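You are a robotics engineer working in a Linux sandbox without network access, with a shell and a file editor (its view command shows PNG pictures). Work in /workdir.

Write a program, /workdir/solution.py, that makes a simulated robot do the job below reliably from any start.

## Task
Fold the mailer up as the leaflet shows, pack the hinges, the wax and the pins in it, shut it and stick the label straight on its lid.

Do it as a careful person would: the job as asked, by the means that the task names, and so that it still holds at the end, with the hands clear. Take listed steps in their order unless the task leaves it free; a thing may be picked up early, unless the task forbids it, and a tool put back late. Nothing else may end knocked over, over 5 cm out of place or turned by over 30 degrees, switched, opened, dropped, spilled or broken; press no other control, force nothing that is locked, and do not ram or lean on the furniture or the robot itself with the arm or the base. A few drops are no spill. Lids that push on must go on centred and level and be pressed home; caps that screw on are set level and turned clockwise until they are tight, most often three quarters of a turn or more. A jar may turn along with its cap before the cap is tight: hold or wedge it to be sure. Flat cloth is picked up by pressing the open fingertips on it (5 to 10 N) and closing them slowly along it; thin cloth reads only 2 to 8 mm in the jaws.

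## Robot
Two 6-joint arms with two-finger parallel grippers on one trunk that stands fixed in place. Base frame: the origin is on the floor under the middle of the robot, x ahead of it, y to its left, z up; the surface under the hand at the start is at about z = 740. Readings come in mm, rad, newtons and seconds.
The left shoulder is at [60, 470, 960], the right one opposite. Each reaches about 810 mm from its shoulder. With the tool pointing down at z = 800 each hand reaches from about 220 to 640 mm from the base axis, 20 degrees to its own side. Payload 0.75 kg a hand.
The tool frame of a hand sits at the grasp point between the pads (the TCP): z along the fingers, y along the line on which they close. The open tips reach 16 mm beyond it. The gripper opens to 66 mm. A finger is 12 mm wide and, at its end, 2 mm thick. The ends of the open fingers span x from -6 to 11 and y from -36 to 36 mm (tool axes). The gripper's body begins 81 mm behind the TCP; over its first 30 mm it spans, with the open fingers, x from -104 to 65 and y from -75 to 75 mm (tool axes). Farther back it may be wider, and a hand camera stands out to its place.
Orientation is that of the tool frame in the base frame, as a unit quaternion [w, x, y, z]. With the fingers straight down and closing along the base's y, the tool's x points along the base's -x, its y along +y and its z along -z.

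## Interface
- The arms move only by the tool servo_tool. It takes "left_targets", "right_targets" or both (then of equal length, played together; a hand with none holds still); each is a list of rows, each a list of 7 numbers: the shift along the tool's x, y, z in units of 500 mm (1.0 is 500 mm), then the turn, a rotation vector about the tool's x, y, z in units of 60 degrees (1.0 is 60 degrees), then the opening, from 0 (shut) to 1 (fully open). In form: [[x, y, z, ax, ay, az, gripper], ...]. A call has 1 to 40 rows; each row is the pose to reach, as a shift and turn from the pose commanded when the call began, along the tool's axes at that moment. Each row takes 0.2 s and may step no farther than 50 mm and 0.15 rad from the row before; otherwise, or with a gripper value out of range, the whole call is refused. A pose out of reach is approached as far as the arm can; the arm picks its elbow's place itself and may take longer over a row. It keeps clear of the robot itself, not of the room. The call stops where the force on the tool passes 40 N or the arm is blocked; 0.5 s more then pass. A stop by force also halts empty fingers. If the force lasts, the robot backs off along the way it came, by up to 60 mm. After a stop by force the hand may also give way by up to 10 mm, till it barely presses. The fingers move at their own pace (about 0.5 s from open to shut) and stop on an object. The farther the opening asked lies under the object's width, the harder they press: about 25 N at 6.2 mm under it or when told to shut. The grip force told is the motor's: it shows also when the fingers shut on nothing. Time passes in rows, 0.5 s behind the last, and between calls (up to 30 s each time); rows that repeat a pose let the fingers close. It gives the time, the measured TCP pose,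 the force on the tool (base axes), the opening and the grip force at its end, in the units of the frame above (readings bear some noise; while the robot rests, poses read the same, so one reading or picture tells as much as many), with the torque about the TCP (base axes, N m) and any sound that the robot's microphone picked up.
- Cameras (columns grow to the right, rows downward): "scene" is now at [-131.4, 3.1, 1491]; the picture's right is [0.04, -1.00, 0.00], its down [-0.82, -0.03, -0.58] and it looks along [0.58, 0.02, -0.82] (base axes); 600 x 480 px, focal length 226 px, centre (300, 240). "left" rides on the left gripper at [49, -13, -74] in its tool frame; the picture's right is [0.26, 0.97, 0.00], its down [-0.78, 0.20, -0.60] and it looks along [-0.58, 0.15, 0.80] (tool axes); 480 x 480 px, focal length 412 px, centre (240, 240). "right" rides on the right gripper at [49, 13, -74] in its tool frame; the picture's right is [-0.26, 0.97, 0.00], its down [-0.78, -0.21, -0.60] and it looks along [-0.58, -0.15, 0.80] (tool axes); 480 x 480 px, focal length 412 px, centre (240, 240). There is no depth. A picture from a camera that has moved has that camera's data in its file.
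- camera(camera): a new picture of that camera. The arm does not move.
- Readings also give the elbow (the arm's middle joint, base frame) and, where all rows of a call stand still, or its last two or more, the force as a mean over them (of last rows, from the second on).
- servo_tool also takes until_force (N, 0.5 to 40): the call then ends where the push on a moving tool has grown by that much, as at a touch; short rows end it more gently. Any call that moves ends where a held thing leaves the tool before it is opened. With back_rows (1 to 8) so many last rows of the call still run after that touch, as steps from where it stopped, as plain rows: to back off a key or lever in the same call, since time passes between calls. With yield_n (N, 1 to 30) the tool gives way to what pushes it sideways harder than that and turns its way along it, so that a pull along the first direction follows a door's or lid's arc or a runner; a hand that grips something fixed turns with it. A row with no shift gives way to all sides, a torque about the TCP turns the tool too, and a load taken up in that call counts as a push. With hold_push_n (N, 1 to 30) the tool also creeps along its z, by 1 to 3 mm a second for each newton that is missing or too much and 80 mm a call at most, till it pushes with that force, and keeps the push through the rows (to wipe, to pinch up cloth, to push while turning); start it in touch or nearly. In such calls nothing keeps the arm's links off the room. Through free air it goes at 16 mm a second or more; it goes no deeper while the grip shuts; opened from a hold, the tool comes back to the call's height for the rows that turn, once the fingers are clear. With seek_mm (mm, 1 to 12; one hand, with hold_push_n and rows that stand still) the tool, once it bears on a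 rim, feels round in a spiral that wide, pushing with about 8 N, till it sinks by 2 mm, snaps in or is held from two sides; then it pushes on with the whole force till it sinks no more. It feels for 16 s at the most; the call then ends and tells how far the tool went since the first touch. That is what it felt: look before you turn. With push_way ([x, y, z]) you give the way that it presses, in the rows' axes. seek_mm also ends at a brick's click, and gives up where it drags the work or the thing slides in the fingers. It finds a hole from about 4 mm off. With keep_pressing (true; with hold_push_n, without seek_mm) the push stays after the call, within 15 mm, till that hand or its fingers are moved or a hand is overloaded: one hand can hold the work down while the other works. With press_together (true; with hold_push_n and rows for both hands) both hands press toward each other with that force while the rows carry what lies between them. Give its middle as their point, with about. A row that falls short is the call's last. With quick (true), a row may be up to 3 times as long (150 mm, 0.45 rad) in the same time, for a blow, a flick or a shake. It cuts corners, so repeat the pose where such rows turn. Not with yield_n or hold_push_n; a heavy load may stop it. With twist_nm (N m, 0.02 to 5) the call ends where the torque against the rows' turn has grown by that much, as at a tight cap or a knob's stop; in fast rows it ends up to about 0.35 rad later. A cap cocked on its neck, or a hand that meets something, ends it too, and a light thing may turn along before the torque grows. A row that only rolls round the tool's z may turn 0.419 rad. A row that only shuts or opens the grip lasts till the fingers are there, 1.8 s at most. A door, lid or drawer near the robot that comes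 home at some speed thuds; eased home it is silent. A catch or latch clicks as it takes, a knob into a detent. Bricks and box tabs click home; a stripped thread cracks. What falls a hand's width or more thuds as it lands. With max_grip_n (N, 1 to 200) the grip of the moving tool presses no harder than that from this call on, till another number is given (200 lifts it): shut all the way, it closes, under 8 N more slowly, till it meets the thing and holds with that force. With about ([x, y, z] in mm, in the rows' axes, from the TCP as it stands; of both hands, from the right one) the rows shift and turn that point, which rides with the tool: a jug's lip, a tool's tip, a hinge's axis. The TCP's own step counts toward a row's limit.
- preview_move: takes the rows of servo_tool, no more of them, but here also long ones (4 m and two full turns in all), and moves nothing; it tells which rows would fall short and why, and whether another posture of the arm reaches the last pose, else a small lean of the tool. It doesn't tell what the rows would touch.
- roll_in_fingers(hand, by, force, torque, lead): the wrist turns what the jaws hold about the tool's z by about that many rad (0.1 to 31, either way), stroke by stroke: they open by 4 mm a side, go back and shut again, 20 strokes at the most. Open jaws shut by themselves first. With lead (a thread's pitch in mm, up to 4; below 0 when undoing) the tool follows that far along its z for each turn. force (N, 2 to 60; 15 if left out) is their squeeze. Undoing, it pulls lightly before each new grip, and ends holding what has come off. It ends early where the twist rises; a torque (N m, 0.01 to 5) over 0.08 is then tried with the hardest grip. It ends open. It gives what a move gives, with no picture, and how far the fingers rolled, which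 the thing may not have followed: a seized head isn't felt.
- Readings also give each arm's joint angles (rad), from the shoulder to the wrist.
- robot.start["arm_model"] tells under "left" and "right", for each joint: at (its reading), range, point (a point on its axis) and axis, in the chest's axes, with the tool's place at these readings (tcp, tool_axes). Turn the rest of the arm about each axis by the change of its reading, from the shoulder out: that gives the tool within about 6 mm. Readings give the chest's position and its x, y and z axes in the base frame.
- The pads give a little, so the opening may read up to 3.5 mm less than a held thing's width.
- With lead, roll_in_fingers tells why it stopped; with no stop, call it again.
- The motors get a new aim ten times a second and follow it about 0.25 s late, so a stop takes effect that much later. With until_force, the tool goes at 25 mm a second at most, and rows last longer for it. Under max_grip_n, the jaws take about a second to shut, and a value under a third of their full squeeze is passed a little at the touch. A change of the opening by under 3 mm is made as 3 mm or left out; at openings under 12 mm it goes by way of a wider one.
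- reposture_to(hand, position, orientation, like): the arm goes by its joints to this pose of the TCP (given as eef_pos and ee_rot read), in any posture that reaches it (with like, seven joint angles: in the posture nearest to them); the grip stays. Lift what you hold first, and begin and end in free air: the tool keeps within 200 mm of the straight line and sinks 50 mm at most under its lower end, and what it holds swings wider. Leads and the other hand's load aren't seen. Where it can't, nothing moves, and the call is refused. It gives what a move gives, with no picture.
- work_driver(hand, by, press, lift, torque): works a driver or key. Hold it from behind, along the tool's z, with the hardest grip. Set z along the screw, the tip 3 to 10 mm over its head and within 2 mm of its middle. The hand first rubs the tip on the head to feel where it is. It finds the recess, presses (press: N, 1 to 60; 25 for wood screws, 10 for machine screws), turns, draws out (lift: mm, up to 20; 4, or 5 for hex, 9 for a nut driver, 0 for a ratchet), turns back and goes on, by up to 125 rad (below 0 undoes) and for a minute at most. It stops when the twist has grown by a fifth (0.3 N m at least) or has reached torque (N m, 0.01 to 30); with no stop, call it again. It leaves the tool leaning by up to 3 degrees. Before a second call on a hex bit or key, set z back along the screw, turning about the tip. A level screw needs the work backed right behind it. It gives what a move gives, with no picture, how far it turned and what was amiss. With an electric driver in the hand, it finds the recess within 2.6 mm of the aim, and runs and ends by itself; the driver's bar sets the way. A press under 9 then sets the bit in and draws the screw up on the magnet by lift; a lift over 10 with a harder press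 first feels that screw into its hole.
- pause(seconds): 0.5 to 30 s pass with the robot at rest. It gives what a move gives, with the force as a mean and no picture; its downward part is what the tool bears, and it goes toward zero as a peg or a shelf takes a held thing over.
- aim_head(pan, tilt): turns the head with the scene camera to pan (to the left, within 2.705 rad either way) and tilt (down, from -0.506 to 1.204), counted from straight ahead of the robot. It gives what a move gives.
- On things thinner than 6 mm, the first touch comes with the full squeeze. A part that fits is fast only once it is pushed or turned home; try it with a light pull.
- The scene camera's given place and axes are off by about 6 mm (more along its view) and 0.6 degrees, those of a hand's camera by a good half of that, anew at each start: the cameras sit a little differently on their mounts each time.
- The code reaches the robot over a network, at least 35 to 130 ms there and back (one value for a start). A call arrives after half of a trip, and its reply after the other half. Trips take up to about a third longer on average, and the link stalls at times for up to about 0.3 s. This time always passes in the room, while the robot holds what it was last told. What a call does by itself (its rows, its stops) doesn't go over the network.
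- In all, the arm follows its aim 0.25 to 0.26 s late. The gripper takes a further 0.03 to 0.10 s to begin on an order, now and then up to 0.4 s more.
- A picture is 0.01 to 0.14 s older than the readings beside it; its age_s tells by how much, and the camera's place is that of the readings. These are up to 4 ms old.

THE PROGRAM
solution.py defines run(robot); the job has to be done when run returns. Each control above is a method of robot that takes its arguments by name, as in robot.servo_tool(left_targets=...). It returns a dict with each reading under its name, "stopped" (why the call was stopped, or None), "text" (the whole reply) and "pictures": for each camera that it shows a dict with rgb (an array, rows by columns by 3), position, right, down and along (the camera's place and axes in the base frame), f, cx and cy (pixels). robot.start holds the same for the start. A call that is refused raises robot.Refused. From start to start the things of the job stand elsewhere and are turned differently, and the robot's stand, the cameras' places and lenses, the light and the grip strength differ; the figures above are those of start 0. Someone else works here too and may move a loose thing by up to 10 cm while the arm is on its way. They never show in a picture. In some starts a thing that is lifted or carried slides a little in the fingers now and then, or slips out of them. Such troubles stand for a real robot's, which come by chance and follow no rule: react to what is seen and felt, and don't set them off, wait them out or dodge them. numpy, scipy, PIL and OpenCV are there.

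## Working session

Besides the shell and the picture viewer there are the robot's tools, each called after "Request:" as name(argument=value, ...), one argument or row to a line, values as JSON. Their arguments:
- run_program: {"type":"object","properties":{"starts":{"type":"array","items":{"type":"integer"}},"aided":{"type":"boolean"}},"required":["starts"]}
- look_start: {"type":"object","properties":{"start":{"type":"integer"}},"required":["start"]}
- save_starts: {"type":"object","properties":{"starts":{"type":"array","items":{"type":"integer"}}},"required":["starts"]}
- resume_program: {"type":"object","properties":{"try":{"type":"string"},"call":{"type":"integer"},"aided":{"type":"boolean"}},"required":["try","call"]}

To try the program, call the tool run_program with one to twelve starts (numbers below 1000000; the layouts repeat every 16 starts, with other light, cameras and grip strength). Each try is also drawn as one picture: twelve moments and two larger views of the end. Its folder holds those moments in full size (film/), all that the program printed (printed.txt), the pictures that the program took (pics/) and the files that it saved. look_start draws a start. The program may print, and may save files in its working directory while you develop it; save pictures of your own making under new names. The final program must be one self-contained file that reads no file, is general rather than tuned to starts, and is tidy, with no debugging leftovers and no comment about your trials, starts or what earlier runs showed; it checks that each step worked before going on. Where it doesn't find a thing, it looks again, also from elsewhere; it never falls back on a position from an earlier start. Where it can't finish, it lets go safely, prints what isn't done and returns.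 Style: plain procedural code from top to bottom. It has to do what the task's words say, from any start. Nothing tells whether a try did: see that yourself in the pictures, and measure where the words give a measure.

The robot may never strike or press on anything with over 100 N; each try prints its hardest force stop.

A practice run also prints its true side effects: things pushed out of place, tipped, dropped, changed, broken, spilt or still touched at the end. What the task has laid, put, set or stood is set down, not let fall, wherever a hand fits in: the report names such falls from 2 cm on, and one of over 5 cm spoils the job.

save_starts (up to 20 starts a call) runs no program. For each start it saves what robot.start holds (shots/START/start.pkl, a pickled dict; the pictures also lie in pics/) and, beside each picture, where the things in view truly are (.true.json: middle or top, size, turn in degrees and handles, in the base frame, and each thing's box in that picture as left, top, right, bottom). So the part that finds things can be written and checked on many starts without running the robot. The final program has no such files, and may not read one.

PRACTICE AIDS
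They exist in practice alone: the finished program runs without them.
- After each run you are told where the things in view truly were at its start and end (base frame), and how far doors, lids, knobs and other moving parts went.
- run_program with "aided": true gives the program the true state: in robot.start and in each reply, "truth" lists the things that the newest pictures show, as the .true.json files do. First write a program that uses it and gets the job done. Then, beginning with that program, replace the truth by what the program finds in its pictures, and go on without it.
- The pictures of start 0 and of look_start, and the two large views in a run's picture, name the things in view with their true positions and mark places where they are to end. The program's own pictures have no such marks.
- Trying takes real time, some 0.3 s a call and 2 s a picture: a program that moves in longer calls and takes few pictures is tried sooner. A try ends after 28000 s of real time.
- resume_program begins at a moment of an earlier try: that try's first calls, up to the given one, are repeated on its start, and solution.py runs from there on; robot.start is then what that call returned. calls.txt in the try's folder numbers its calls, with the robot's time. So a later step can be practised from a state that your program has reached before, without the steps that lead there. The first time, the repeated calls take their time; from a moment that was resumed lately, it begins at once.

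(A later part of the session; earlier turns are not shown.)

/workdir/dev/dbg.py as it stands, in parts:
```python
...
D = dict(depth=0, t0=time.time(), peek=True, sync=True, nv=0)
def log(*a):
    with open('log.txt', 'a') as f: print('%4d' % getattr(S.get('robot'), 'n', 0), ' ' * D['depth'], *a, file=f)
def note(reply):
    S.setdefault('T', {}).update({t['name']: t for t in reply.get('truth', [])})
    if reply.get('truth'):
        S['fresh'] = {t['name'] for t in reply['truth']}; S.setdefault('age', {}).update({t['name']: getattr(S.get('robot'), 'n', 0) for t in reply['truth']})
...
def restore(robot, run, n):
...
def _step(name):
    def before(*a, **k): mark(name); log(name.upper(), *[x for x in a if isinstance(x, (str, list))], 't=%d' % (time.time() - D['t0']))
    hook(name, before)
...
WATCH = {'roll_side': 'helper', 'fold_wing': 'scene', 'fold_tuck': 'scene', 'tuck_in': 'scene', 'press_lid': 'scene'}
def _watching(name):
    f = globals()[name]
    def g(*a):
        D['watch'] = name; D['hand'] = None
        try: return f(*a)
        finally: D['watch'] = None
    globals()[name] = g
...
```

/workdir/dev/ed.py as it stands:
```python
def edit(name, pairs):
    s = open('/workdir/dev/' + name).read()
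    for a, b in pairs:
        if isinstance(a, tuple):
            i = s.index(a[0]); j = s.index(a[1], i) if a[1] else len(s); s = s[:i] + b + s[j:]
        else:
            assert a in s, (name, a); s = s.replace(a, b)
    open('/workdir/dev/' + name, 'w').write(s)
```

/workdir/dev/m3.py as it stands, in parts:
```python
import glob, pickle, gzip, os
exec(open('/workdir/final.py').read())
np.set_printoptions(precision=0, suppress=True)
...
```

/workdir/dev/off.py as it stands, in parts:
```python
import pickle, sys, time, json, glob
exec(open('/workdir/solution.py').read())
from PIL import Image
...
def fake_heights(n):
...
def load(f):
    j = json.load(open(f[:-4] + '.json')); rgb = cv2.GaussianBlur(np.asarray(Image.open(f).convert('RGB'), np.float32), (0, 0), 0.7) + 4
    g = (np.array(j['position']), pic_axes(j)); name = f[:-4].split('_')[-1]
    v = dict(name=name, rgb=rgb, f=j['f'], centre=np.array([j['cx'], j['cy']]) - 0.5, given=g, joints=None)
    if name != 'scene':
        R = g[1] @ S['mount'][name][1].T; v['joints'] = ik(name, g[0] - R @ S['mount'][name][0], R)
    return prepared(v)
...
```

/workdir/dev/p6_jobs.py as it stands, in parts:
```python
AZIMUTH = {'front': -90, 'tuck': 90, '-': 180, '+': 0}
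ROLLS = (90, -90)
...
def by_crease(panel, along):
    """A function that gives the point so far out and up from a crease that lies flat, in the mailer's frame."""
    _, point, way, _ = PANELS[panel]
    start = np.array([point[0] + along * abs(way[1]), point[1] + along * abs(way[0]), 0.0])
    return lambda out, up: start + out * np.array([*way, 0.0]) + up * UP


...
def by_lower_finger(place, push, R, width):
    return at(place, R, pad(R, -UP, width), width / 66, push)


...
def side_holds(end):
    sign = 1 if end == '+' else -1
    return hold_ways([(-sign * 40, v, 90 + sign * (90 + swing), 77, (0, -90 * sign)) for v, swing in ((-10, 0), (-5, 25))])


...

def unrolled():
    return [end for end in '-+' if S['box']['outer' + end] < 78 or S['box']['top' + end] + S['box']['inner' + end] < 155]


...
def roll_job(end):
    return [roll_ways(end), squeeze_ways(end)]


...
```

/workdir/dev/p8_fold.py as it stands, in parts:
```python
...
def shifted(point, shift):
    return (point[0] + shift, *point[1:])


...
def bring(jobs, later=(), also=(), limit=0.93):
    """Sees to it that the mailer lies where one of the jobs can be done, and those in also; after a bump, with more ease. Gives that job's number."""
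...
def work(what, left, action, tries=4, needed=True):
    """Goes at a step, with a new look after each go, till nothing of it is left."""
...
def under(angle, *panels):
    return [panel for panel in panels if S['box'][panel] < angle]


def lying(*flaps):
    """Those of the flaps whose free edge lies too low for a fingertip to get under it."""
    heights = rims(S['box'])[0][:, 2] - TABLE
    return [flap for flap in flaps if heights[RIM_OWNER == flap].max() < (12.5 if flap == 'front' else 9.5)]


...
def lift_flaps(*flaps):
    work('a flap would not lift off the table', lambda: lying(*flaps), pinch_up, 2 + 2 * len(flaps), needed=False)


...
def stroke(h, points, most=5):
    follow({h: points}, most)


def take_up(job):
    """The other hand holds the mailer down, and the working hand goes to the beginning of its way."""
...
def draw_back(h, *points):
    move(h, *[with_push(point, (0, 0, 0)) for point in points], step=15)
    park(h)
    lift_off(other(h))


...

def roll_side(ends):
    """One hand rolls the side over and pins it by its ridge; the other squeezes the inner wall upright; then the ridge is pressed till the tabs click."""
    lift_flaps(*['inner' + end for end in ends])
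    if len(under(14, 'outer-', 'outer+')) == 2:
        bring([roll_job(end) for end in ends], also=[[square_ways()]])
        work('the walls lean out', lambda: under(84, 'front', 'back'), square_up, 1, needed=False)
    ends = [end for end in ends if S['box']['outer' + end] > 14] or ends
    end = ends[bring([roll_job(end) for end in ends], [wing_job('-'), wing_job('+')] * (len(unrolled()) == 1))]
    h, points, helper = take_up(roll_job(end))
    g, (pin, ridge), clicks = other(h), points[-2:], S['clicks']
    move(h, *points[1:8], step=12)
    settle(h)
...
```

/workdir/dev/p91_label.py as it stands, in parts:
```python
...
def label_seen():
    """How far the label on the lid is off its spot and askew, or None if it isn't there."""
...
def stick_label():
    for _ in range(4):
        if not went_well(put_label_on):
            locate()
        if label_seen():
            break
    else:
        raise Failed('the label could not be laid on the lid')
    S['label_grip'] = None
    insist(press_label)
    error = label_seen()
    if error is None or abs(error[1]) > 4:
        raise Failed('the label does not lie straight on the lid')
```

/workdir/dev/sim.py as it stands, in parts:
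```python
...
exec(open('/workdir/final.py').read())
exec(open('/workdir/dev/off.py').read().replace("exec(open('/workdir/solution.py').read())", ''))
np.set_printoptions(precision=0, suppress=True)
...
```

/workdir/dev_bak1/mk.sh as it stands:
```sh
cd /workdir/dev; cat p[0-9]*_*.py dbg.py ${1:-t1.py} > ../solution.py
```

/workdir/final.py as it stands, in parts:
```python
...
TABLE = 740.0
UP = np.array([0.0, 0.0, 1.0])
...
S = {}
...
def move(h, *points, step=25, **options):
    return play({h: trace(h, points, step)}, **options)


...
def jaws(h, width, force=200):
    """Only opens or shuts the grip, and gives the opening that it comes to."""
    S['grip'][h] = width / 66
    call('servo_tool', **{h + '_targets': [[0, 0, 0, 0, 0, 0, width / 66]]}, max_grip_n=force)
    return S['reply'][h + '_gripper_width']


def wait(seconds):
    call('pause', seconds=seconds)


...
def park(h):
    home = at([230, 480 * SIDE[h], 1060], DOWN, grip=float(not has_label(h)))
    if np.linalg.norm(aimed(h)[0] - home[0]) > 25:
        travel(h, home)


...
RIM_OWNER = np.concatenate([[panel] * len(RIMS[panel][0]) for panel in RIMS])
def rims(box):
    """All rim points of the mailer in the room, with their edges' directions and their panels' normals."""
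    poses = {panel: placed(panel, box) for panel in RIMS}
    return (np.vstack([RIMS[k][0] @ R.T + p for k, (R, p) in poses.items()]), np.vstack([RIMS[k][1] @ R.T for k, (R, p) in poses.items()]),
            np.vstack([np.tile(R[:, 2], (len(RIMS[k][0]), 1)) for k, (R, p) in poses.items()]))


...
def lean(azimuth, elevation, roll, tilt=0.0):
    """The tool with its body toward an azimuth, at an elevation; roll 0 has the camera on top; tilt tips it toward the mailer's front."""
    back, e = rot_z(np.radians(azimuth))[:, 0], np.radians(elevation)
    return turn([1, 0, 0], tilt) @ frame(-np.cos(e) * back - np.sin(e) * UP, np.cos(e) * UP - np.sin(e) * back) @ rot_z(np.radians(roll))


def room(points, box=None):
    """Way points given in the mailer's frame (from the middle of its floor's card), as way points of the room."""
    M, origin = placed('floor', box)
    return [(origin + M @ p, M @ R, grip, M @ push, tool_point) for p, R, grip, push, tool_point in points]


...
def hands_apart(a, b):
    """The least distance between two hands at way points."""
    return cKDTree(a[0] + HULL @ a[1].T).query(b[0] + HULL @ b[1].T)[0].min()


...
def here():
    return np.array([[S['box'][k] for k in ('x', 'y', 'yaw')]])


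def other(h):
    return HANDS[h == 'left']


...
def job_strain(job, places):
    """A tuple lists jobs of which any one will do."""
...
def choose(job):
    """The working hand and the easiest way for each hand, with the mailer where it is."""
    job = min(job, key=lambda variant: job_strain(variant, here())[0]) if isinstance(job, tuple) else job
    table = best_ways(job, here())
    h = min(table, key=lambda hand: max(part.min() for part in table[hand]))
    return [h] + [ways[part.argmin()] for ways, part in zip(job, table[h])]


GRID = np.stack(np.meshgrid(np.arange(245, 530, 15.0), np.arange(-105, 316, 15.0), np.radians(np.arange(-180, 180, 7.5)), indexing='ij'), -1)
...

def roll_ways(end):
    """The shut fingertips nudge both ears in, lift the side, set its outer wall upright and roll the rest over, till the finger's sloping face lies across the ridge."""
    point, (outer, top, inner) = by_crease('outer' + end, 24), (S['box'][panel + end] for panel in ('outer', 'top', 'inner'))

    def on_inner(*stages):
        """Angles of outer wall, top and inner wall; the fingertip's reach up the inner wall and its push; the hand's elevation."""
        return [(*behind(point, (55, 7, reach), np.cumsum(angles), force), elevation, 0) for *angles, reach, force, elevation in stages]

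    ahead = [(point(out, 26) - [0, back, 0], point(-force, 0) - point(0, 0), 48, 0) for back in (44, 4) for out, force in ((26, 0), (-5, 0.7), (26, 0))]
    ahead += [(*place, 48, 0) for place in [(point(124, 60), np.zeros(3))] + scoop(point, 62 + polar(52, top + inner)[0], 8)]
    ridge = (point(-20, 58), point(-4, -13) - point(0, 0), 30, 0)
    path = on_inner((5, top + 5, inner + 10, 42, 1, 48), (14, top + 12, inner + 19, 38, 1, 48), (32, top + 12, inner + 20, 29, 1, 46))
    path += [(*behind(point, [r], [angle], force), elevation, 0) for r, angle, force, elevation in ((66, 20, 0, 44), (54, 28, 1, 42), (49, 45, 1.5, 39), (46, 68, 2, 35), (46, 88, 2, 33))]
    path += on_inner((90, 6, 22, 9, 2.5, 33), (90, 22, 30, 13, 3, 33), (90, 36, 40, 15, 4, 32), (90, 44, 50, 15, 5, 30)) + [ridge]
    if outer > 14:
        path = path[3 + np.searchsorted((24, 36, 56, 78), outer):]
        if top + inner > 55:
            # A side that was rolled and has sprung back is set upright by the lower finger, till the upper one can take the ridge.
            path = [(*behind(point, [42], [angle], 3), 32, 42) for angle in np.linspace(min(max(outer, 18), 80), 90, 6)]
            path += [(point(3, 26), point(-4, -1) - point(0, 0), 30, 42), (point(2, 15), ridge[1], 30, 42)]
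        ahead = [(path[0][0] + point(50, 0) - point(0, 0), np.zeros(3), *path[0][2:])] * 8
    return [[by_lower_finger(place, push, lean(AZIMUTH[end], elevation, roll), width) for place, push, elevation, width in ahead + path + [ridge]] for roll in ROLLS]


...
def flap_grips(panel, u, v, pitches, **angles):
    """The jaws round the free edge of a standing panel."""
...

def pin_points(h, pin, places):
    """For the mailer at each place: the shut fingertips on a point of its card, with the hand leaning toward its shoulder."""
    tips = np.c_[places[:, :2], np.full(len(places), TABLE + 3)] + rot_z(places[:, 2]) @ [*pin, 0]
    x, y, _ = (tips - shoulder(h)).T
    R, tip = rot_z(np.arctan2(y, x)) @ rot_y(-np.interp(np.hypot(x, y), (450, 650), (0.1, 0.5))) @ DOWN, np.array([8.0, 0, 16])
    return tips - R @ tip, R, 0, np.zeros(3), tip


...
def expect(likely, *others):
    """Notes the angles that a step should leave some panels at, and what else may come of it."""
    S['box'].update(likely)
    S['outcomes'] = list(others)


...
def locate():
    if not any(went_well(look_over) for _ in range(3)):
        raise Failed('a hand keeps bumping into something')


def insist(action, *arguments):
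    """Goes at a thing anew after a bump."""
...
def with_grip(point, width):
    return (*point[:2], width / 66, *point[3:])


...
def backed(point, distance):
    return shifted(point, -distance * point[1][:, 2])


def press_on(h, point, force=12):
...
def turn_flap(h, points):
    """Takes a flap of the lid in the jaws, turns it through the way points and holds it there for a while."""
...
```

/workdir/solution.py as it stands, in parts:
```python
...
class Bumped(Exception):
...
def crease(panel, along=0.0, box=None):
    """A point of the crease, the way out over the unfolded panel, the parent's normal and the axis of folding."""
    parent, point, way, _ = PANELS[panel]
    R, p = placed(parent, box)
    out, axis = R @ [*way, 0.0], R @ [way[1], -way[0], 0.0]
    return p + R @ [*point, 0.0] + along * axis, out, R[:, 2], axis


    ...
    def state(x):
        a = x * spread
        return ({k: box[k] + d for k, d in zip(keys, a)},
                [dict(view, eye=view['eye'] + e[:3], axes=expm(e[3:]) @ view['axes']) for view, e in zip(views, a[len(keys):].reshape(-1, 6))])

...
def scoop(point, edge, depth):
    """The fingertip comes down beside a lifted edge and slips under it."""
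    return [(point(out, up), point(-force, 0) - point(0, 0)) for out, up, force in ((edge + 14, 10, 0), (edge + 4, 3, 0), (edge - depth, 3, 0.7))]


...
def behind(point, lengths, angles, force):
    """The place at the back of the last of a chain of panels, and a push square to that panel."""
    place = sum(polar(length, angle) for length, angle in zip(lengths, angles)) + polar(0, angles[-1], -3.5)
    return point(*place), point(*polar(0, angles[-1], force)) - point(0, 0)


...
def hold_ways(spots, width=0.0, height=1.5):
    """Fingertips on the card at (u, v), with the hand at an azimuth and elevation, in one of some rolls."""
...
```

```bash
cd /workdir/dev; mkdir -p bak127; cp p*.py bak127/; cat > /tmp/e1.py <<'EOF'
from ed import edit
edit('p8_fold.py', [
('''    """Those of the flaps whose free edge lies too low for a fingertip to get under it."""
    heights = rims(S['box'])[0][:, 2] - TABLE
    return [flap for flap in flaps if heights[RIM_OWNER == flap].max() < (12.5 if flap == 'front' else 9.5)]
''', '''    """Those of the flaps that have not been pinched up yet, or whose free edge lies too low for a fingertip to get under it."""
    heights = rims(S['box'])[0][:, 2] - TABLE
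    return [flap for flap in flaps if flap not in S['pinched'] or heights[RIM_OWNER == flap].max() < (12.5 if flap == 'front' else 9.5)]
'''),
('''def roll_side(ends):
    """One hand rolls the side over and pins it by its ridge; the other squeezes the inner wall upright; then the ridge is pressed till the tabs click."""
    lift_flaps(*['inner' + end for end in ends])
''', '''def flatten_side(ends):
    """A side cannot be lifted by an inner wall that is bent already, so that wall is drawn out flat again."""
    end = ends[bring([flatten_job(end) for end in ends], [roll_job(end) for end in ends])]
    h, points, _ = take_up(flatten_job(end))
    expect({'top' + end: 5.0, 'inner' + end: 20.0}, {'top' + end: 0.0, 'inner' + end: 2.0}, {'inner' + end: 45.0})
    stroke(h, points[1:], 4)
    wait(4)
    draw_back(h, shifted(points[-1], 50 * UP))


def roll_side(ends):
    """One hand rolls the side over and pins it by its ridge; the other squeezes the inner wall upright; then the ridge is pressed till the tabs click."""
    down = [end for end in ends if S['box']['outer' + end] < 20]
    work('an inner wall stays bent', lambda: [end for end in down if S['box']['top' + end] + S['box']['inner' + end] > 55], flatten_side, 2, needed=False)
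    work('an ear stands out over the side', lambda: under(78, *[ear + end for end in down for ear in ('back ear', 'front ear')]), fold_ear, 2, needed=False)
    lift_flaps(*['inner' + end for end in ends])
'''),
])
edit('p6_jobs.py', [
('''def unrolled():
''', '''def flatten_job(end):
    """The shut fingertips go in behind a bent inner wall and draw outward over it."""
    point, path = by_crease('outer' + end, 0), ((26, 26, 0), (50, 8, 0), (72, 4.5, 1), (98, 3.5, 2))
    return [[[by_lower_finger(point(out, up), -force * UP, lean(AZIMUTH[end], 48, roll), 0) for out, up, force in path] for roll in ROLLS], side_holds(end)]


def unrolled():
'''),
])
edit('p91_label.py', [
('''    insist(press_label)
    error = label_seen()
''', '''    insist(press_label)
    locate()
    work('the lid does not stay home', lambda: under(82, 'lid'), press_lid, 3)
    error = label_seen()
'''),
])
EOF
PYTHONPATH=. python /tmp/e1.py; cd ..; python dev/w3.py | head -60; grep -n "ROLL_SIDE" runs/126_*/log.txt | cut -c1-90
```

```text
91
119_44 -1 walls 87 87 ears 86 90 (est 88 92) o0 i15 -> o80 t81 i32 
119_45 +2 walls 88 88 ears 85 86 (est 84 86) o0 i19 -> o87 t20 i83 
119_48 -2 walls 88 88 ears 77 71 (est 78 72) o0 i16 -> o90 t54 i36 
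119_49 -1 walls 86 86 ears 86 88 (est 88 89) o0 i18 -> o93 t12 i20 FAIL   X roll_side the ridge is not under the finger
119_49 -1 walls 87 84 ears 70 71 (est 71 72) o13 i18 -> o90 t43 i42 
119_56 +2 walls 88 88 ears 87 80 (est 89 80) o0 i20 -> o88 t0 i67 
119_58 +2 walls 88 88 ears 83 85 (est 83 87) o0 i18 -> o88 t41 i44 FAIL 
119_59 -1 walls 84 83 ears 87 84 (est 90 87) o0 i19 -> o78 t74 i36 
122_61 -1 walls 83 83 ears 87 87 (est 90 88) o0 i17 -> o83 t58 i41 
122_start63 ?  857    X stroke stopped in row 1 (left hand): the force on the tool passed its limit at 40 N (the readings are from after the stop); the commanded po
122_63 -1 walls 85 82 ears 87 85 (est 88 86) o44 i21 -> o75 t0 i-9 FAIL   X settle stopped in row 1 (right hand): the force on 
122_63 -1 walls 85 75 ears 87 84 (est 88 84) o50 i-42 -> o90 t0 i-140 FAIL   X roll_side the ridge is not under the finger
122_63 -1 walls 85 79 ears 86 68 (est 87 69) o16 i-16 -> o16 t-16 i-16 FAIL 
122_65 -1 walls 89 85 ears 87 85 (est 89 88) o0 i18 -> o0 t0 i88 
122_65 +2 walls 88 88 ears 89 89 (est 91 88) o0 i18 -> o91 t13 i21 FAIL   X roll_side the ridge is not under the finger
122_start65 ?  852   stroke 3N l e [ 2  0 -2] F [5 4 4] g 42 0 (362 -91 82) front:89 back:89 lid?-33 tuck?19 i-:93 fe+:72 be+:89 i+:15
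122_65 +2 walls 89 90 ears 72 72 (est 69 71) o10 i16 -> o90 t58 i34 FAIL  seen r [1.5 1.9 0.7] 3 (351 -97 83) front:89 back:90 l
122_69 +2 walls 88 88 ears 82 88 (est 85 91) o0 i19 -> o87 t0 i49 
122_74 -1 walls 86 84 ears 87 84 (est 91 88) o0 i19 -> o87 t20 i73 
125_78 +2 walls 88 88 ears 82 90 (est 84 91) o0 i14 -> o90 t55 i38 
125_88 +2 walls 88 88 ears 84 79 (est 85 80) o0 i17 -> o90 t0 i28 
125_91 +2 walls 88 88 ears 83 82 (est 83 82) o0 i18 -> o86 t67 i39 
125_95 +2 walls 88 88 ears 86 87 (est 89 90) o0 i19 -> o88 t23 i78 
126_113 -1 walls 87 84 ears 86 86 (est 88 88) o0 i18 -> o0 t0 i92 
126_115 -1 walls 86 84 ears 86 82 (est 87 82) o0 i19 -> o90 t36 i44 
126_116 +2 walls 88 88 ears 88 87 (est 88 86) o0 i18 -> o88 t0 i53 
126_117 -1 walls 84 83 ears 88 86 (est 90 89) o0 i18 -> o91 t19 i39 FAIL 
126_117 +2 walls 88 88 ears 82 86 (est 82 87) o0 i18 -> o90 t0 i44 
126_118 -1 walls 85 83 ears 89 81 (est 93 84) o0 i18 -> o89 t16 i55 
126_118 +2 walls 88 90 ears 89 86 (est 91 86) o0 i19 -> o90 t0 i42 
126_121 +2 walls 88 90 ears 85 84 (est 85 83) o0 i19 -> o88 t0 i54 
126_123 -1 walls 84 72 ears 82 85 (est 84 88) o0 i18 -> o83 t63 i40 
126_123 +2 walls 88 88 ears 88 88 (est 91 91) o0 i19 -> o85 t48 i58 
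126_125 +2 walls 88 88 ears 88 88 (est 90 91) o0 i19 -> o84 t68 i34 
runs/126_start111/log.txt:114: 738  ROLL_SIDE ['-', '+'] t=2644
runs/126_start111/log.txt:146: 855  ROLL_SIDE ['+'] t=2978
runs/126_start113/log.txt:87: 580  ROLL_SIDE ['-', '+'] t=2182
runs/126_start113/log.txt:125: 704  ROLL_SIDE ['+'] t=2545
runs/126_start114/log.txt:105: 742  ROLL_SIDE ['-', '+'] t=2566
runs/126_start114/log.txt:136: 859  ROLL_SIDE ['+'] t=2907
runs/126_start115/log.txt:108: 722  ROLL_SIDE ['-', '+'] t=2534
runs/126_start115/log.txt:140: 829  ROLL_SIDE ['+'] t=2852
runs/126_start116/log.txt:152: 924  ROLL_SIDE ['-', '+'] t=2990
runs/126_start116/log.txt:194:1106  ROLL_SIDE ['+'] t=3522
runs/126_start117/log.txt:113: 761  ROLL_SIDE ['-', '+'] t=2750
runs/126_start117/log.txt:192: 984  ROLL_SIDE ['+'] t=3280
runs/126_start118/log.txt:175: 907  ROLL_SIDE ['-', '+'] t=3069
runs/126_start118/log.txt:206:1021  ROLL_SIDE ['+'] t=3386
runs/126_start121/log.txt:121: 807  ROLL_SIDE ['-', '+'] t=2808
runs/126_start121/log.txt:158: 947  ROLL_SIDE ['+'] t=3201
runs/126_start122/log.txt:111: 763  ROLL_SIDE ['-', '+'] t=2794
runs/126_start122/log.txt:143: 871  ROLL_SIDE ['+'] t=3103
runs/126_start123/log.txt:118: 730  ROLL_SIDE ['-', '+'] t=2629
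runs/126_start123/log.txt:187: 943  ROLL_SIDE ['+'] t=3208
runs/126_start124/log.txt:107: 725  ROLL_SIDE ['-', '+'] t=2573
runs/126_start124/log.txt:147: 881  ROLL_SIDE ['+'] t=3015
runs/126_start125/log.txt:112: 761  ROLL_SIDE ['-', '+'] t=2636
runs/126_start125/log.txt:143: 873  ROLL_SIDE ['+'] t=2952
```

```bash
cd /workdir/dev; ls ../runs/126_start113/pics | head -8; cat ../runs/126_start113/pics/000_left.json | head -30; cat mk.sh; sed -n 700,706p ../runs/126_start113/calls.txt | cut -c1-150; sed -n 120,128p ../runs/126_start113/log.txt | cut -c1-200
```

```text
000_left.json
000_left.png
000_right.json
000_right.png
000_scene.json
000_scene.png
010_scene.json
010_scene.png
{"position": [257.4, 413.1, 1133.0], "right": [-0.2528, 0.9675, 0.0064], "down": [0.7839, 0.2009, 0.5876], "along": [0.5671, 0.1535, -0.8092], "f": 412.4, "cx": 240.0, "cy": 240.0, "age_s": 0.136}cd /workdir/dev; for f in p1_kin p2_move p3_model p40_see p45_shape p5_plan p6_jobs p7_look p8_fold p90_pack p91_label p99_run; do python - $f <<'P'
import sys; print(open(sys.argv[1] + '.py').read().strip('\n') + '\n\n')
P
done | sed -e :a -e '/^\n*$/{$d;N;ba' -e '}' > ../final.py
if [ "$1" = final ]; then cp ../final.py ../solution.py; else cat ../final.py dbg.py ${1:-t1.py} > ../solution.py; fi
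700 1924.1 s camera
701 1929.5 s servo_tool
702 1929.6 s camera
703 1933.6 s servo_tool
704 1933.7 s camera
705 1946.9 s servo_tool
706 1946.9 s camera
 690   TEXT heard: click, click
 690   ! None ['heard: click, click']
 691   w m r [-78  25  58] [0 1 0] F [10 -4 32] g0/25 l [-98 -21  26] [ 2  3 -2] F [-4 -2 -3] g26/8 | [ 4 -3] 0 o-90 t-80 i-100
 693   w j r [-79  25  57] [-1  1 -1] F [ 6 -5 30] g0/25 l [-96 -21  25] [ 3  3 -3] F [-2 -4 -2] g50/0 | [ 3 -3] 0 o-90 t-88 i-93
 704  seen l [-2.6 -0.6  0.2] 3 (397 167 89) front:88 back:87 lid:-34 tuck:20 i-:88 fe+:84 be+:89 i+:16 
 704  ROLL_SIDE ['+'] t=2545
 706   route 18 [365.  -90.   82.5]
 706   slide jaws 33 r 18/18 [365.  -90.   82.5]
 712   grip r 2.2 17.8
```

```bash
cd /workdir/dev; cat > t2.py <<'EOF'
D['spare'] = 2
def run(robot):
    import json
    name, n = '126_start113', 704
    pics = pickle.load(open('/workdir/shots/0/start.pkl', 'rb'))['pictures']
    for h in pics: pics[h]['f'] = json.load(open('/workdir/runs/%s/pics/000_%s.json' % (name, h)))['f']
    robot.start['pictures'] = dict(pics, **robot.start.get('pictures', {}))
    restore(robot, name, n); note(robot.start); log('RESUME', name, n)
    try:
        end = '+'
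        point = by_crease('inner' + end, 20)
        path = scoop(point, 50, 8) + [behind(point, [38], [a], 2) for a in (30, 50, 70, 90, 110, 128)]
        job = [[[by_lower_finger(p, push, lean(AZIMUTH[end], 44, roll), 0) for p, push in path] for roll in ROLLS],
               hold_ways([(98 + 12, -38, az, el, (0, 90, -90, 180)) for az in (-150, -170, -130) for el in (55, 65)])]
        bring([job], also=[roll_job(end)])
        h, points, _ = take_up(job)
        stroke(h, points[1:], 4); wait(4)
        draw_back(h, points[6], points[5], shifted(points[5], 40 * crease('outer+')[1]))
        expect({'inner+': 75.0})
        locate()
        global under
        real = under
        def under(angle, *panels):
            if angle == 78 and not D.get('once'):
                D['once'] = True; return [p for p in panels if p.startswith('front')]
            return real(angle, *panels)
        work('a side wall does not lock', unrolled, roll_side, 7)
    except Exception: log(traceback.format_exc())
    log('END t=%d' % (time.time() - D['t0']), state())
_step('flatten_side')
WATCH['flatten_side'] = 'scene'; _watching('flatten_side')
EOF
sh mk.sh t2.py; cd ..; python -c "import ast;ast.parse(open('solution.py').read())"
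```

```text
(no output)
```

Request:
resume_program(
  try="126_start113",
  call=704,
  aided=true,
)

```text
start 113: the program ran to its end; ended at 1996 s after 20 calls; force stops 1, the hardest at 43 N; side effects: none; picture: runs/128_start113/film.png
truly, at the start (base frame, mm): mailer middle [317.0, 170.0, 741.0], turned -66.0 degrees; hinges middle [385.0, 534.0, 753.0], turned 21.0 degrees; mailer inside top [321.0, 172.0, 743.0], turned -66.0 degrees; wax middle [565.0, 501.0, 750.0], turned 4.0 degrees; pins middle [365.0, 408.0, 752.0], turned 164.0 degrees; label middle [471.0, -257.0, 815.0], turned -88.0 degrees; mailer right front ear middle [291.0, 29.0, 741.0], turned to -0.0 degrees (shut 90.0, open 0.0); mailer right outer wall middle [367.0, 54.0, 741.0], turned to -0.0 degrees (shut 90.0, open 0.0); mailer right wall top middle [380.0, 26.0, 741.0], turned to 0.0 degrees (shut 90.0, open 0.0); mailer front wall middle [242.0, 137.0, 741.0], turned to 0.0 degrees (shut 90.0, open 0.0); mailer right inner wall middle [392.0, -2.0, 741.0], turned to 0.0 degrees (shut 90.0, open 0.0); mailer right back ear middle [438.0, 93.0, 741.0], turned to 0.0 degrees (shut 90.0, open 0.0); mailer back wall middle [392.0, 203.0, 741.0], turned to -0.0 degrees (shut 90.0, open 0.0); mailer left inner wall middle [242.0, 341.0, 741.0], turned to 0.0 degrees (shut 90.0, open 0.0); mailer left back ear middle [343.0, 311.0, 741.0], turned to 0.0 degrees (shut 90.0, open 0.0); mailer left wall top middle [254.0, 314.0, 741.0], turned to 0.0 degrees (shut 90.0, open 0.0)
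truly, at the end (base frame, mm): mailer middle [359.0, -84.0, 741.0], turned 82.0 degrees; hinges middle [385.0, 534.0, 753.0], turned 21.0 degrees; mailer inside top [355.0, -83.0, 743.0], turned 82.0 degrees; wax middle [565.0, 501.0, 750.0], turned 4.0 degrees; pins middle [340.0, 619.0, 752.0], turned -180.0 degrees; label middle [471.0, -257.0, 815.0], turned -88.0 degrees; mailer right front ear middle [405.0, 15.0, 767.0], turned to 68.1 degrees (shut 90.0, open 0.0); mailer right outer wall middle [377.0, 41.0, 742.0], turned to 0.7 degrees (shut 90.0, open 0.0); mailer right wall top middle [381.0, 72.0, 742.0], turned to 0.4 degrees (shut 90.0, open 0.0); mailer right back ear middle [342.0, 15.0, 768.0], turned to 89.4 degrees (shut 90.0, open 0.0); mailer right inner wall middle [385.0, 100.0, 750.0], turned to 16.1 degrees (shut 90.0, open 0.0); mailer front wall middle [412.0, -91.0, 769.0], turned to 91.4 degrees (shut 90.0, open 0.0); mailer right lid wing middle [289.0, 34.0, 840.0], turned to 0.1 degrees (shut 90.0, open 0.0); mailer back wall middle [305.0, -76.0, 769.0], turned to 88.4 degrees (shut 90.0, open 0.0); mailer lid middle [275.0, -72.0, 839.0], turned to -33.4 degrees (shut 90.0, open 0.0); mailer left front ear middle [376.0, -182.0, 767.0], turned to 89.5 degrees (shut 90.0, open 0.0)
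truly, parts that move: mailer right front ear turns from 90 (shut) to 0 (open) degrees: -0 at the start, -27.9 to 150.7 on the way, 68.1 at the end; mailer right outer wall turns from 90 (shut) to 0 (open) degrees: -0 at the start, -0.1 to 5.6 on the way, 0.7 at the end; mailer right wall top turns from 90 (shut) to 0 (open) degrees: 0 at the start, 0 to 10.4 on the way, 0.4 at the end; mailer front wall turns from 90 (shut) to 0 (open) degrees: 0 at the start, 0 to 146.8 on the way, 91.4 at the end; mailer right inner wall turns from 90 (shut) to 0 (open) degrees: 0 at the start, -0.1 to 35.6 on the way, 16.1 at the end; mailer right back ear turns from 90 (shut) to 0 (open) degrees: 0 at the start, -33.2 to 155.1 on the way, 89.4 at the end; mailer back wall turns from 90 (shut) to 0 (open) degrees: -0 at the start, -0 to 148.1 on the way, 88.4 at the end; mailer left inner wall turns from 90 (shut) to 0 (open) degrees: 0 at the start, 0 to 133.2 on the way, 88.4 at the end
```

```bash
cd /workdir; cat runs/128_start113/log.txt | cut -c1-220 | tail -40; cat runs/128_start113/printed.txt
```

```text
 712   TEXT left_mean force: [0.79, -0.07, -0.67]
 712   TEXT right_mean force: [2.2, 6.43, -0.62]
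 712  grip r 2.2 16.9
 720  seen r [2.4 2.7 1.1] 2 (361 -87 82) front:88 back:88 lid:-33 tuck:20 i-:88 fe+?84 be+:89 i+?16 
 720  by left 0.29
 724  TEXT stops so far: 1, the hardest at 43 N
 724  TEXT stopped in row 1 (right hand): the force on the tool passed its limit at 43 N (the readings are from after the stop); the commanded pose is now the measured one
 724  ! stopped in row 1 (right hand): the force on the tool passed its limit at 43 N (the readings are from after the stop); the commanded pose is now the measured one []
 724  stock right call [ 7. 13. 28.]
 724  X press_on stopped in row 1 (right hand): the force on the tool passed its limit at 43 N (the readings are from after the stop); the commanded pose is now the measured one
 724  Traceback (most recent call last):
  File "solution.py", line 2583, in run
    h, points, _ = take_up(job)
                   ~~~~~~~^^^^^
  File "solution.py", line 2545, in g
    try: return f(*a, **k)
                ~^^^^^^^^^
  File "solution.py", line 1671, in take_up
    press_on(other(h), holder[0], 15)
    ~~~~~~~~^^^^^^^^^^^^^^^^^^^^^^^^^
  File "solution.py", line 2545, in g
    try: return f(*a, **k)
                ~^^^^^^^^^
  File "solution.py", line 2455, in g
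    try: r = f(*a, **k)
             ~^^^^^^^^^
  File "solution.py", line 1483, in press_on
    settle(h)
    ~~~~~~^^^
  File "solution.py", line 2545, in g
    try: return f(*a, **k)
                ~^^^^^^^^^
  File "solution.py", line 281, in settle
    play({h: [(goal, S['grip'][h], np.zeros(3), np.zeros(6))]})
    ~~~~^^^^^^^^^^^^^^^^^^^^^^^^^^^^^^^^^^^^^^^^^^^^^^^^^^^^^^^
  File "solution.py", line 258, in play
    raise Bumped(stop)
<run_path>.Bumped: stopped in row 1 (right hand): the force on the tool passed its limit at 43 N (the readings are from after the stop); the commanded pose is now the measured one

 724  END t=1539 (359 -84 82) front:91 back:88 lid:-33 tuck:20 i-:88 fe+:68 be+:89 i+:16
```

```bash
cd /workdir/dev; sed -i 's/hold_ways(\[(98 + 12, -38, az, el, (0, 90, -90, 180)) for az in (-150, -170, -130) for el in (55, 65)\])/hold_ways([(98 + 20, -42, az, el, (0,)) for az in (-100, -110) for el in (50, 58)])/; s/by_crease(.inner. + end, 20)/by_crease("inner" + end, -35 * -1)/' t2.py; grep -n "hold_ways\|by_crease" t2.py; sh mk.sh t2.py
```

```text
11:        point = by_crease("inner" + end, -35 * -1)
14:               hold_ways([(98 + 20, -42, az, el, (0,)) for az in (-100, -110) for el in (50, 58)])]
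```

Request:
resume_program(
  try="126_start113",
  call=704,
  aided=true,
)

```text
start 113: the program ran to its end; ended at 2807 s after 349 calls; force stops 0; side effects: none; picture: runs/129_start113/film.png
truly, at the start (base frame, mm): mailer middle [317.0, 170.0, 741.0], turned -66.0 degrees; hinges middle [385.0, 534.0, 753.0], turned 21.0 degrees; mailer inside top [321.0, 172.0, 743.0], turned -66.0 degrees; wax middle [565.0, 501.0, 750.0], turned 4.0 degrees; pins middle [365.0, 408.0, 752.0], turned 164.0 degrees; label middle [471.0, -257.0, 815.0], turned -88.0 degrees; mailer right front ear middle [291.0, 29.0, 741.0], turned to -0.0 degrees (shut 90.0, open 0.0); mailer right outer wall middle [367.0, 54.0, 741.0], turned to -0.0 degrees (shut 90.0, open 0.0); mailer right wall top middle [380.0, 26.0, 741.0], turned to 0.0 degrees (shut 90.0, open 0.0); mailer front wall middle [242.0, 137.0, 741.0], turned to 0.0 degrees (shut 90.0, open 0.0); mailer right inner wall middle [392.0, -2.0, 741.0], turned to 0.0 degrees (shut 90.0, open 0.0); mailer right back ear middle [438.0, 93.0, 741.0], turned to 0.0 degrees (shut 90.0, open 0.0); mailer back wall middle [392.0, 203.0, 741.0], turned to -0.0 degrees (shut 90.0, open 0.0); mailer left inner wall middle [242.0, 341.0, 741.0], turned to 0.0 degrees (shut 90.0, open 0.0); mailer left back ear middle [343.0, 311.0, 741.0], turned to 0.0 degrees (shut 90.0, open 0.0); mailer left wall top middle [254.0, 314.0, 741.0], turned to 0.0 degrees (shut 90.0, open 0.0)
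truly, at the end (base frame, mm): mailer middle [348.0, 214.0, 741.0], turned -89.0 degrees; hinges middle [385.0, 534.0, 753.0], turned 21.0 degrees; mailer inside top [352.0, 214.0, 743.0], turned -89.0 degrees; wax middle [565.0, 501.0, 750.0], turned 4.0 degrees; pins middle [340.0, 619.0, 752.0], turned -180.0 degrees; label middle [471.0, -257.0, 815.0], turned -88.0 degrees; mailer tuck flap middle [460.0, 217.0, 909.0], turned to 20.1 degrees (shut 90.0, open 0.0); mailer lid middle [428.0, 216.0, 841.0], turned to -32.8 degrees (shut 90.0, open 0.0); mailer left lid wing middle [426.0, 323.0, 842.0], turned to 0.0 degrees (shut 90.0, open 0.0); mailer left wall top middle [346.0, 309.0, 797.0], turned to 90.5 degrees (shut 90.0, open 0.0); mailer right lid wing middle [431.0, 109.0, 842.0], turned to 0.1 degrees (shut 90.0, open 0.0); mailer back wall middle [401.0, 215.0, 769.0], turned to 91.4 degrees (shut 90.0, open 0.0); mailer left inner wall middle [346.0, 306.0, 769.0], turned to 88.8 degrees (shut 90.0, open 0.0); mailer left outer wall middle [346.0, 313.0, 769.0], turned to 89.5 degrees (shut 90.0, open 0.0); mailer front wall middle [294.0, 213.0, 769.0], turned to 89.5 degrees (shut 90.0, open 0.0); mailer right back ear middle [380.0, 116.0, 767.0], turned to 80.4 degrees (shut 90.0, open 0.0)
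truly, parts that move: mailer right front ear turns from 90 (shut) to 0 (open) degrees: -0 at the start, -0 to 89 on the way, 84.4 at the end; mailer right outer wall turns from 90 (shut) to 0 (open) degrees: -0 at the start, -0.1 to 12.5 on the way, 0.1 at the end; mailer right wall top turns from 90 (shut) to 0 (open) degrees: 0 at the start, -4 to 14 on the way, 1.1 at the end; mailer front wall turns from 90 (shut) to 0 (open) degrees: 0 at the start, 0 to 89.6 on the way, 89.5 at the end; mailer right inner wall turns from 90 (shut) to 0 (open) degrees: 0 at the start, 0 to 128.8 on the way, 64.3 at the end; mailer right back ear turns from 90 (shut) to 0 (open) degrees: 0 at the start, 0 to 91.7 on the way, 80.4 at the end; mailer back wall turns from 90 (shut) to 0 (open) degrees: -0 at the start, -0 to 91.4 on the way, 91.4 at the end; mailer left inner wall turns from 90 (shut) to 0 (open) degrees: 0 at the start, 0 to 88.8 on the way, 88.8 at the end
Next step: g (+)
Next step: g (+)
Backing out: the finger is not on the ridge
Next step: g (+)
Next step: g (+)
Backing out: the finger is not on the ridge
Next step: g (+)
Next step: g (+)
Backing out: the finger is not on the ridge
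```

```bash
cd /workdir; grep -v TEXT runs/129_start113/log.txt | cut -c1-200 | head -120
```

```text
 704  RESUME 126_start113 704
 706  route 23 [ 455.  195. -105.]
 706  slide jaws 16 l 23/23 [ 455.  195. -105.]
 710  grip l 2.6 16.7
 722  seen l [-0.6  1.9  0.3] 2 (454 193 -106) front:88 back:88 lid:-33 tuck:20 i-:88 fe+:84 be+:89 i+:16 | i+-7
 722  by right 0.85
 742  stroke 4N r e [ 1  1 -1] F [ 6 -1  4] g 1 0 (453 203 -104) front:90 back:88 lid:-33 tuck?20 i-?88 fe+:89 be+:89 t+:12 i+:100
 753  seen l [-0.6  0.8 -0.4] 3 (452 203 -104) front:90 back:88 lid:-33 tuck:20 i-:88 fe+:84 be+:89 i+:57 
 753  ROLL_SIDE ['+'] t=161
 753   FLATTEN_SIDE ['+'] t=161
 753    by right 0.80
 759    eased 15 -12.8 19.8
 766     w t r [149  -2   6] [ 1 -2 -2] F [-7  4 -4] g0/0 l [-35 -11   2] [-1 -1 -1] F [ 1  1 19] g0/26 | [1 1] 0 lid-33 w+0
 768     w t r [167  -3   8] [-3 -3  3] F [-8  3 -2] g0/0 l [-35 -11   2] [-1 -1 -1] F [ 2  1 18] g0/26 | [1 1] 0 lid-33 w+0
 770     w t r [197  -1   4] [ 1 -1  0] F [-6  2 -2] g0/0 l [-35 -11   2] [-1 -1 -1] F [ 1  3 19] g0/25 | [1 1] 0 lid-33 w-0
 771    stroke 3N r e [ 1 -1  0] F [-6  2 -2] g 0 0 (452 203 -104) front:90 back:88 lid:-33 tuck?20 i-:88 fe+:84 be+:89 t+:-4 i+:4
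 782   seen l [-0.1  1.4 -0.1] 3 (451 204 -104) front:90 back:88 lid:-33 tuck:20 i-:88 fe+:84 be+:89 i+:20 | i+-5
 782   by right 0.85
 785   eased 15 -12.5 18.6
 818   stroke 0N r e [ 0  0 -2] F [-7  4 -4] g 0 0 (453 208 -103) front:90 back:88 lid?-33 tuck?20 i-:88 fe+:84 be+:90 i+:63
 819   X roll_side the finger is not on the ridge
 819  BACK_OUT t=333
 832  seen l [ 0.   1.6 -0.3] 3 (453 210 -103) front:90 back:91 lid:-33 tuck:20 i-:89 fe+:84 be+:76 i+:63 
 832  ROLL_SIDE ['+'] t=391
 832   FLATTEN_SIDE ['+'] t=391
 835    route 4 [410. 180. -90.]
 835    slide jaws 10 l 4/4 [410. 180. -90.]
 840    grip l 2.6 17.4
 848    seen l [-0.5 -0.1 -0. ] 2 (408 177 -90) front:90 back:91 lid:-33 tuck:20 i-:89 fe+:84 be+:76 i+?63 
 848    by right 0.42
 858     w t r [148  -2   6] [ 0 -2 -2] F [-4  4 -3] g0/26 l [-36 -11   2] [-2 -1 -1] F [ 3  2 19] g0/26 | [0 0] 0
 860     w t r [166  -3   7] [-4 -3  3] F [-5  4 -2] g0/26 l [-36 -11   2] [-2 -1 -1] F [ 2  3 19] g0/26 | [0 0] 0
 862     w t r [196  -2   3] [ 0 -2  0] F [-5  4 -1] g0/26 l [-36 -11   2] [-2 -1 -1] F [ 3  4 20] g0/26 | [0 0] 0
 863    stroke 2N r e [ 0 -2  0] F [-5  4 -1] g 0 26 (408 177 -90) front:90 back:91 lid?-33 tuck?20 i-:89 fe+:84 be+:76 t+:-4
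 874   seen l [-0.6  0.5 -0.1] 3 (406 179 -90) front:90 back:91 lid:-33 tuck:20 i-:89 fe+:84 be+:76 i+:23 
 876   route 5 [350. 210. -90.]
 876   slide jaws 10 l 5/5 [350. 210. -90.]
 879   grip l 2.4 33.1
 890   seen l [-0.7  0.5  0.5] 2 (349 208 -90) front:90 back:91 lid:-33 tuck:20 i-:89 fe+:84 be+:76 i+?23 
 890   by right 0.76
 925   stroke 2N r e [ 1  2 -1] F [1 0 0] g 0 26 (349 210 -89) front:90 back:91 lid:-33 tuck?20 i-:89 fe+:84 be+:90 i+:66
 926   X roll_side the finger is not on the ridge
 926  BACK_OUT t=648
 939  seen l [-0.   1.   0.4] 3 (348 215 -90) front:90 back:91 lid:-33 tuck:20 i-:89 fe+:84 be+:79 i+:66 
 939  ROLL_SIDE ['+'] t=708
 939   FLATTEN_SIDE ['+'] t=708
 942    route 4 [395. 180. -90.]
 942    slide jaws 10 l 4/4 [395. 180. -90.]
 946    grip l 2.6 16.8
 957    seen l [-1.8 -0.4 -0.2] 2 (394 179 -90) front:90 back:91 lid:-33 tuck:20 i-:89 fe+:84 be+:79 i+?66 | t+-5
 957    by right 0.48
 969     w t r [147  -2   6] [-1 -2 -2] F [-6  5 -4] g0/23 l [-35 -11   2] [-1 -1 -1] F [ 4  5 17] g0/25 | [0 2] 0
 971     w t r [165  -4   7] [-5 -4  3] F [-6  5 -2] g0/23 l [-35 -11   2] [-1 -1 -1] F [ 4  4 16] g0/26 | [0 2] 0
 973     w t r [169  -3   6] [-1 -3  2] F [-5  2 -2] g0/23 l [-35 -11   2] [-1 -1 -1] F [ 3  5 18] g0/26 | [0 2] 0
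 975     w t r [197   0   3] [1 0 0] F [-4  4 -2] g0/23 l [-35 -11   2] [-1 -1 -1] F [ 4  5 18] g0/26 | [0 2] 0
 976    stroke 2N r e [1 0 0] F [-4  4 -2] g 0 23 (394 179 -90) front:90 back:91 lid?-33 tuck?20 i-:89 fe+:84 be+:79 t+:-4
 987   seen l [-0.5  1.2 -0.4] 3 (393 180 -90) front:90 back:91 lid:-33 tuck:20 i-:89 fe+:84 be+:79 i+:23 | i+-7
 989   route 4 [350. 210. -90.]
 989   slide jaws 10 l 4/4 [350. 210. -90.]
 991   grip l 2.6 17.4
 999   seen l [-1.1  0.4  0.3] 2 (349 207 -90) front:90 back:91 lid:-33 tuck:20 i-:89 fe+:84 be+:79 i+?23 
 999   by right 0.76
1038   stroke 0N r e [ 1  0 -2] F [-2  3 -3] g 0 26 (349 210 -88) front:90 back:91 lid?-33 tuck?20 i-:89 fe+:84 be+:90 i+:64
1039   X roll_side the finger is not on the ridge
1039  BACK_OUT t=997
1053  seen l [-0.6  1.3  0.4] 3 (348 214 -89) front:90 back:91 lid:-33 tuck:20 i-:89 fe+:84 be+:80 i+:64 
1053  Traceback (most recent call last):
  File "solution.py", line 2594, in run
    work('a side wall does not lock', unrolled, roll_side, 7)
    ~~~~^^^^^^^^^^^^^^^^^^^^^^^^^^^^^^^^^^^^^^^^^^^^^^^^^^^^^
  File "solution.py", line 2531, in work
    return _work(what, left, action, min(tries, len(left()) + D.get('spare', 9)), needed)
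  File "solution.py", line 1587, in work
    raise Failed(what)
<run_path>.Failed: a side wall does not lock

1053  END t=1063 (348 214 -89) front:90 back:91 lid:-33 tuck:20 i-:89 fe+:84 be+:80 i+:64
```

```bash
cd /workdir/dev; cat > /tmp/e2.py <<'EOF'
import re
s = open('p8_fold.py').read()
a, b = s.index('def flatten_side'), s.index('def roll_side')
s = s[:a] + '''def raise_side(ends):
    """A side cannot be pushed up by an inner wall that has given way, so the jaws lift it by that wall."""
    end = ends[bring([raise_job(end) for end in ends], [roll_job(end) for end in ends])]
    h, way, holder = choose(raise_job(end))
    points = room(way)
    park(h)
    press_on(other(h), room(holder)[0], 15)
    expect({'outer' + end: 38.0, 'top' + end: 0.0, 'inner' + end: 22.0})
    turn_flap(h, points)
    move(h, points[3], step=12)
    jaws(h, 30)
    draw_back(h, with_grip(backed(points[3], 50), 30))


''' + s[b:]
open('p8_fold.py', 'w').write(s)
s = open('p6_jobs.py').read()
a, b = s.index('def flatten_job'), s.index('def unrolled')
s = s[:a] + s[b:]
s = s.replace('''def pin_points(''', '''def raise_job(end):
    """The jaws take a bent inner wall by its edge, and raise the outer wall till the two are in line."""
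    sign, panels = 1 if end == '+' else -1, [panel + end for panel in ('outer', 'top', 'inner')]
    stages = np.linspace([S['box'][panel] for panel in panels], (70, 0, 0), 6)
    grips = [flap_grips(panels[2], sign * 204, 1, sign * np.array([90, 70, 110]), **dict(zip(panels, angles))) for angles in stages]
    return [list(zip(*grips)), side_holds(end)]


def pin_points(''')
open('p6_jobs.py', 'w').write(s)
from ed import edit
edit('p8_fold.py', [
('''    down = [end for end in ends if S['box']['outer' + end] < 20]
    work('an inner wall stays bent', lambda: [end for end in down if S['box']['top' + end] + S['box']['inner' + end] > 55], flatten_side, 2, needed=False)
    work('an ear stands out over the side', lambda: under(78, *[ear + end for end in down for ear in ('back ear', 'front ear')]), fold_ear, 2, needed=False)
    lift_flaps(*['inner' + end for end in ends])
''', '''    ears = [ear + end for end in ends for ear in ('back ear', 'front ear') if S['box']['outer' + end] < 14]
    work('an ear stands out over the side', lambda: under(76, *ears), fold_ear, 2, needed=False)
    work('a side stays down', given_way, raise_side, 2, needed=False)
    lift_flaps(*['inner' + end for end in ends])
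''')])
edit('p6_jobs.py', [('''def roll_ways(end):
''', '''def given_way():
    return [end for end in '-+' if S['box']['outer' + end] < 20 and S['box']['top' + end] + S['box']['inner' + end] > 48]


def roll_ways(end):
''')])
EOF
PYTHONPATH=. python /tmp/e2.py
python - <<'EOF'
s = open('t2.py').read()
s = s.replace("flatten_side", "raise_side").replace("if angle == 78 and not D.get('once'):", "if angle == 76 and not D.get('once'):").replace("D['spare'] = 2", "D['spare'] = 1")
s = s.replace("D['once'] = True; return [p for p in panels if p.startswith('front')]", "D['n'] = D.get('n', 0) + 1; D['once'] = D['n'] > 1; return [p for p in panels if p.startswith('front')]")
open('t2.py', 'w').write(s)
EOF
cat t2.py; sh mk.sh t2.py; cd ..; cat > /tmp/chk.py <<'EOF'
import pickle, gzip
exec(open('/workdir/final.py').read())
exec(open('/workdir/dev/off.py').read().replace("exec(open('/workdir/solution.py').read())", ''))
fake_heights(1)
_, s, m = pickle.load(gzip.open('/workdir/runs/129_start113/mark_753.pkl', 'rb'))
S.update({k: v for k, v in s.items() if k != 'robot'}); S.update({k: v.astype(np.float32 if k in ('heights', 'bulk') else np.uint8) for k, v in m.items()})
np.set_printoptions(precision=2, suppress=True)
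print(given_way(), job_strain(raise_job('+'), here()))
h, way, holder = choose(raise_job('+'))
for p in way: print(h, p[0], p[1][:, 2], p[1][:, 1], hands_apart(p, holder[0]))
print((job_strain(raise_job('+'), GRID.reshape(-1, 3)[::7]) < 0.9).mean(), (job_strain(roll_job('+'), GRID.reshape(-1, 3)[::7]) < 0.9).mean())
EOF
python /tmp/chk.py
```

```text
D['spare'] = 1
def run(robot):
    import json
    name, n = '126_start113', 704
    pics = pickle.load(open('/workdir/shots/0/start.pkl', 'rb'))['pictures']
    for h in pics: pics[h]['f'] = json.load(open('/workdir/runs/%s/pics/000_%s.json' % (name, h)))['f']
    robot.start['pictures'] = dict(pics, **robot.start.get('pictures', {}))
    restore(robot, name, n); note(robot.start); log('RESUME', name, n)
    try:
        end = '+'
        point = by_crease("inner" + end, -35 * -1)
        path = scoop(point, 50, 8) + [behind(point, [38], [a], 2) for a in (30, 50, 70, 90, 110, 128)]
        job = [[[by_lower_finger(p, push, lean(AZIMUTH[end], 44, roll), 0) for p, push in path] for roll in ROLLS],
               hold_ways([(98 + 20, -42, az, el, (0,)) for az in (-100, -110) for el in (50, 58)])]
        bring([job], also=[roll_job(end)])
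        h, points, _ = take_up(job)
        stroke(h, points[1:], 4); wait(4)
        draw_back(h, points[6], points[5], shifted(points[5], 40 * crease('outer+')[1]))
        expect({'inner+': 75.0})
        locate()
        global under
        real = under
        def under(angle, *panels):
            if angle == 76 and not D.get('once'):
                D['n'] = D.get('n', 0) + 1; D['once'] = D['n'] > 1; return [p for p in panels if p.startswith('front')]
            return real(angle, *panels)
        work('a side wall does not lock', unrolled, roll_side, 7)
    except Exception: log(traceback.format_exc())
    log('END t=%d' % (time.time() - D['t0']), state())
_step('raise_side')
WATCH['raise_side'] = 'scene'; _watching('raise_side')
['+'] [0.79]
right [190.26  -6.35  50.41] [-0.49  0.34 -0.8 ] [ 0.86 -0.   -0.52] 151.4099427405157
right [186.34  -6.35  66.44] [-0.46  0.34 -0.82] [ 0.87  0.   -0.48] 146.34703957727334
right [178.85  -6.35  81.49] [-0.42  0.34 -0.84] [ 0.89 -0.   -0.45] 139.23099037298851
right [168.13  -6.35  94.74] [-0.39  0.34 -0.86] [ 0.91  0.   -0.41] 129.53324958770435
right [154.68  -6.35 105.46] [-0.36  0.34 -0.87] [ 0.93  0.   -0.38] 116.62702716746269
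right [139.16  -6.35 113.09] [-0.32  0.34 -0.88] [ 0.94  0.   -0.34] 101.73428361708571
0.1317808944165123 0.00899708917703096
```

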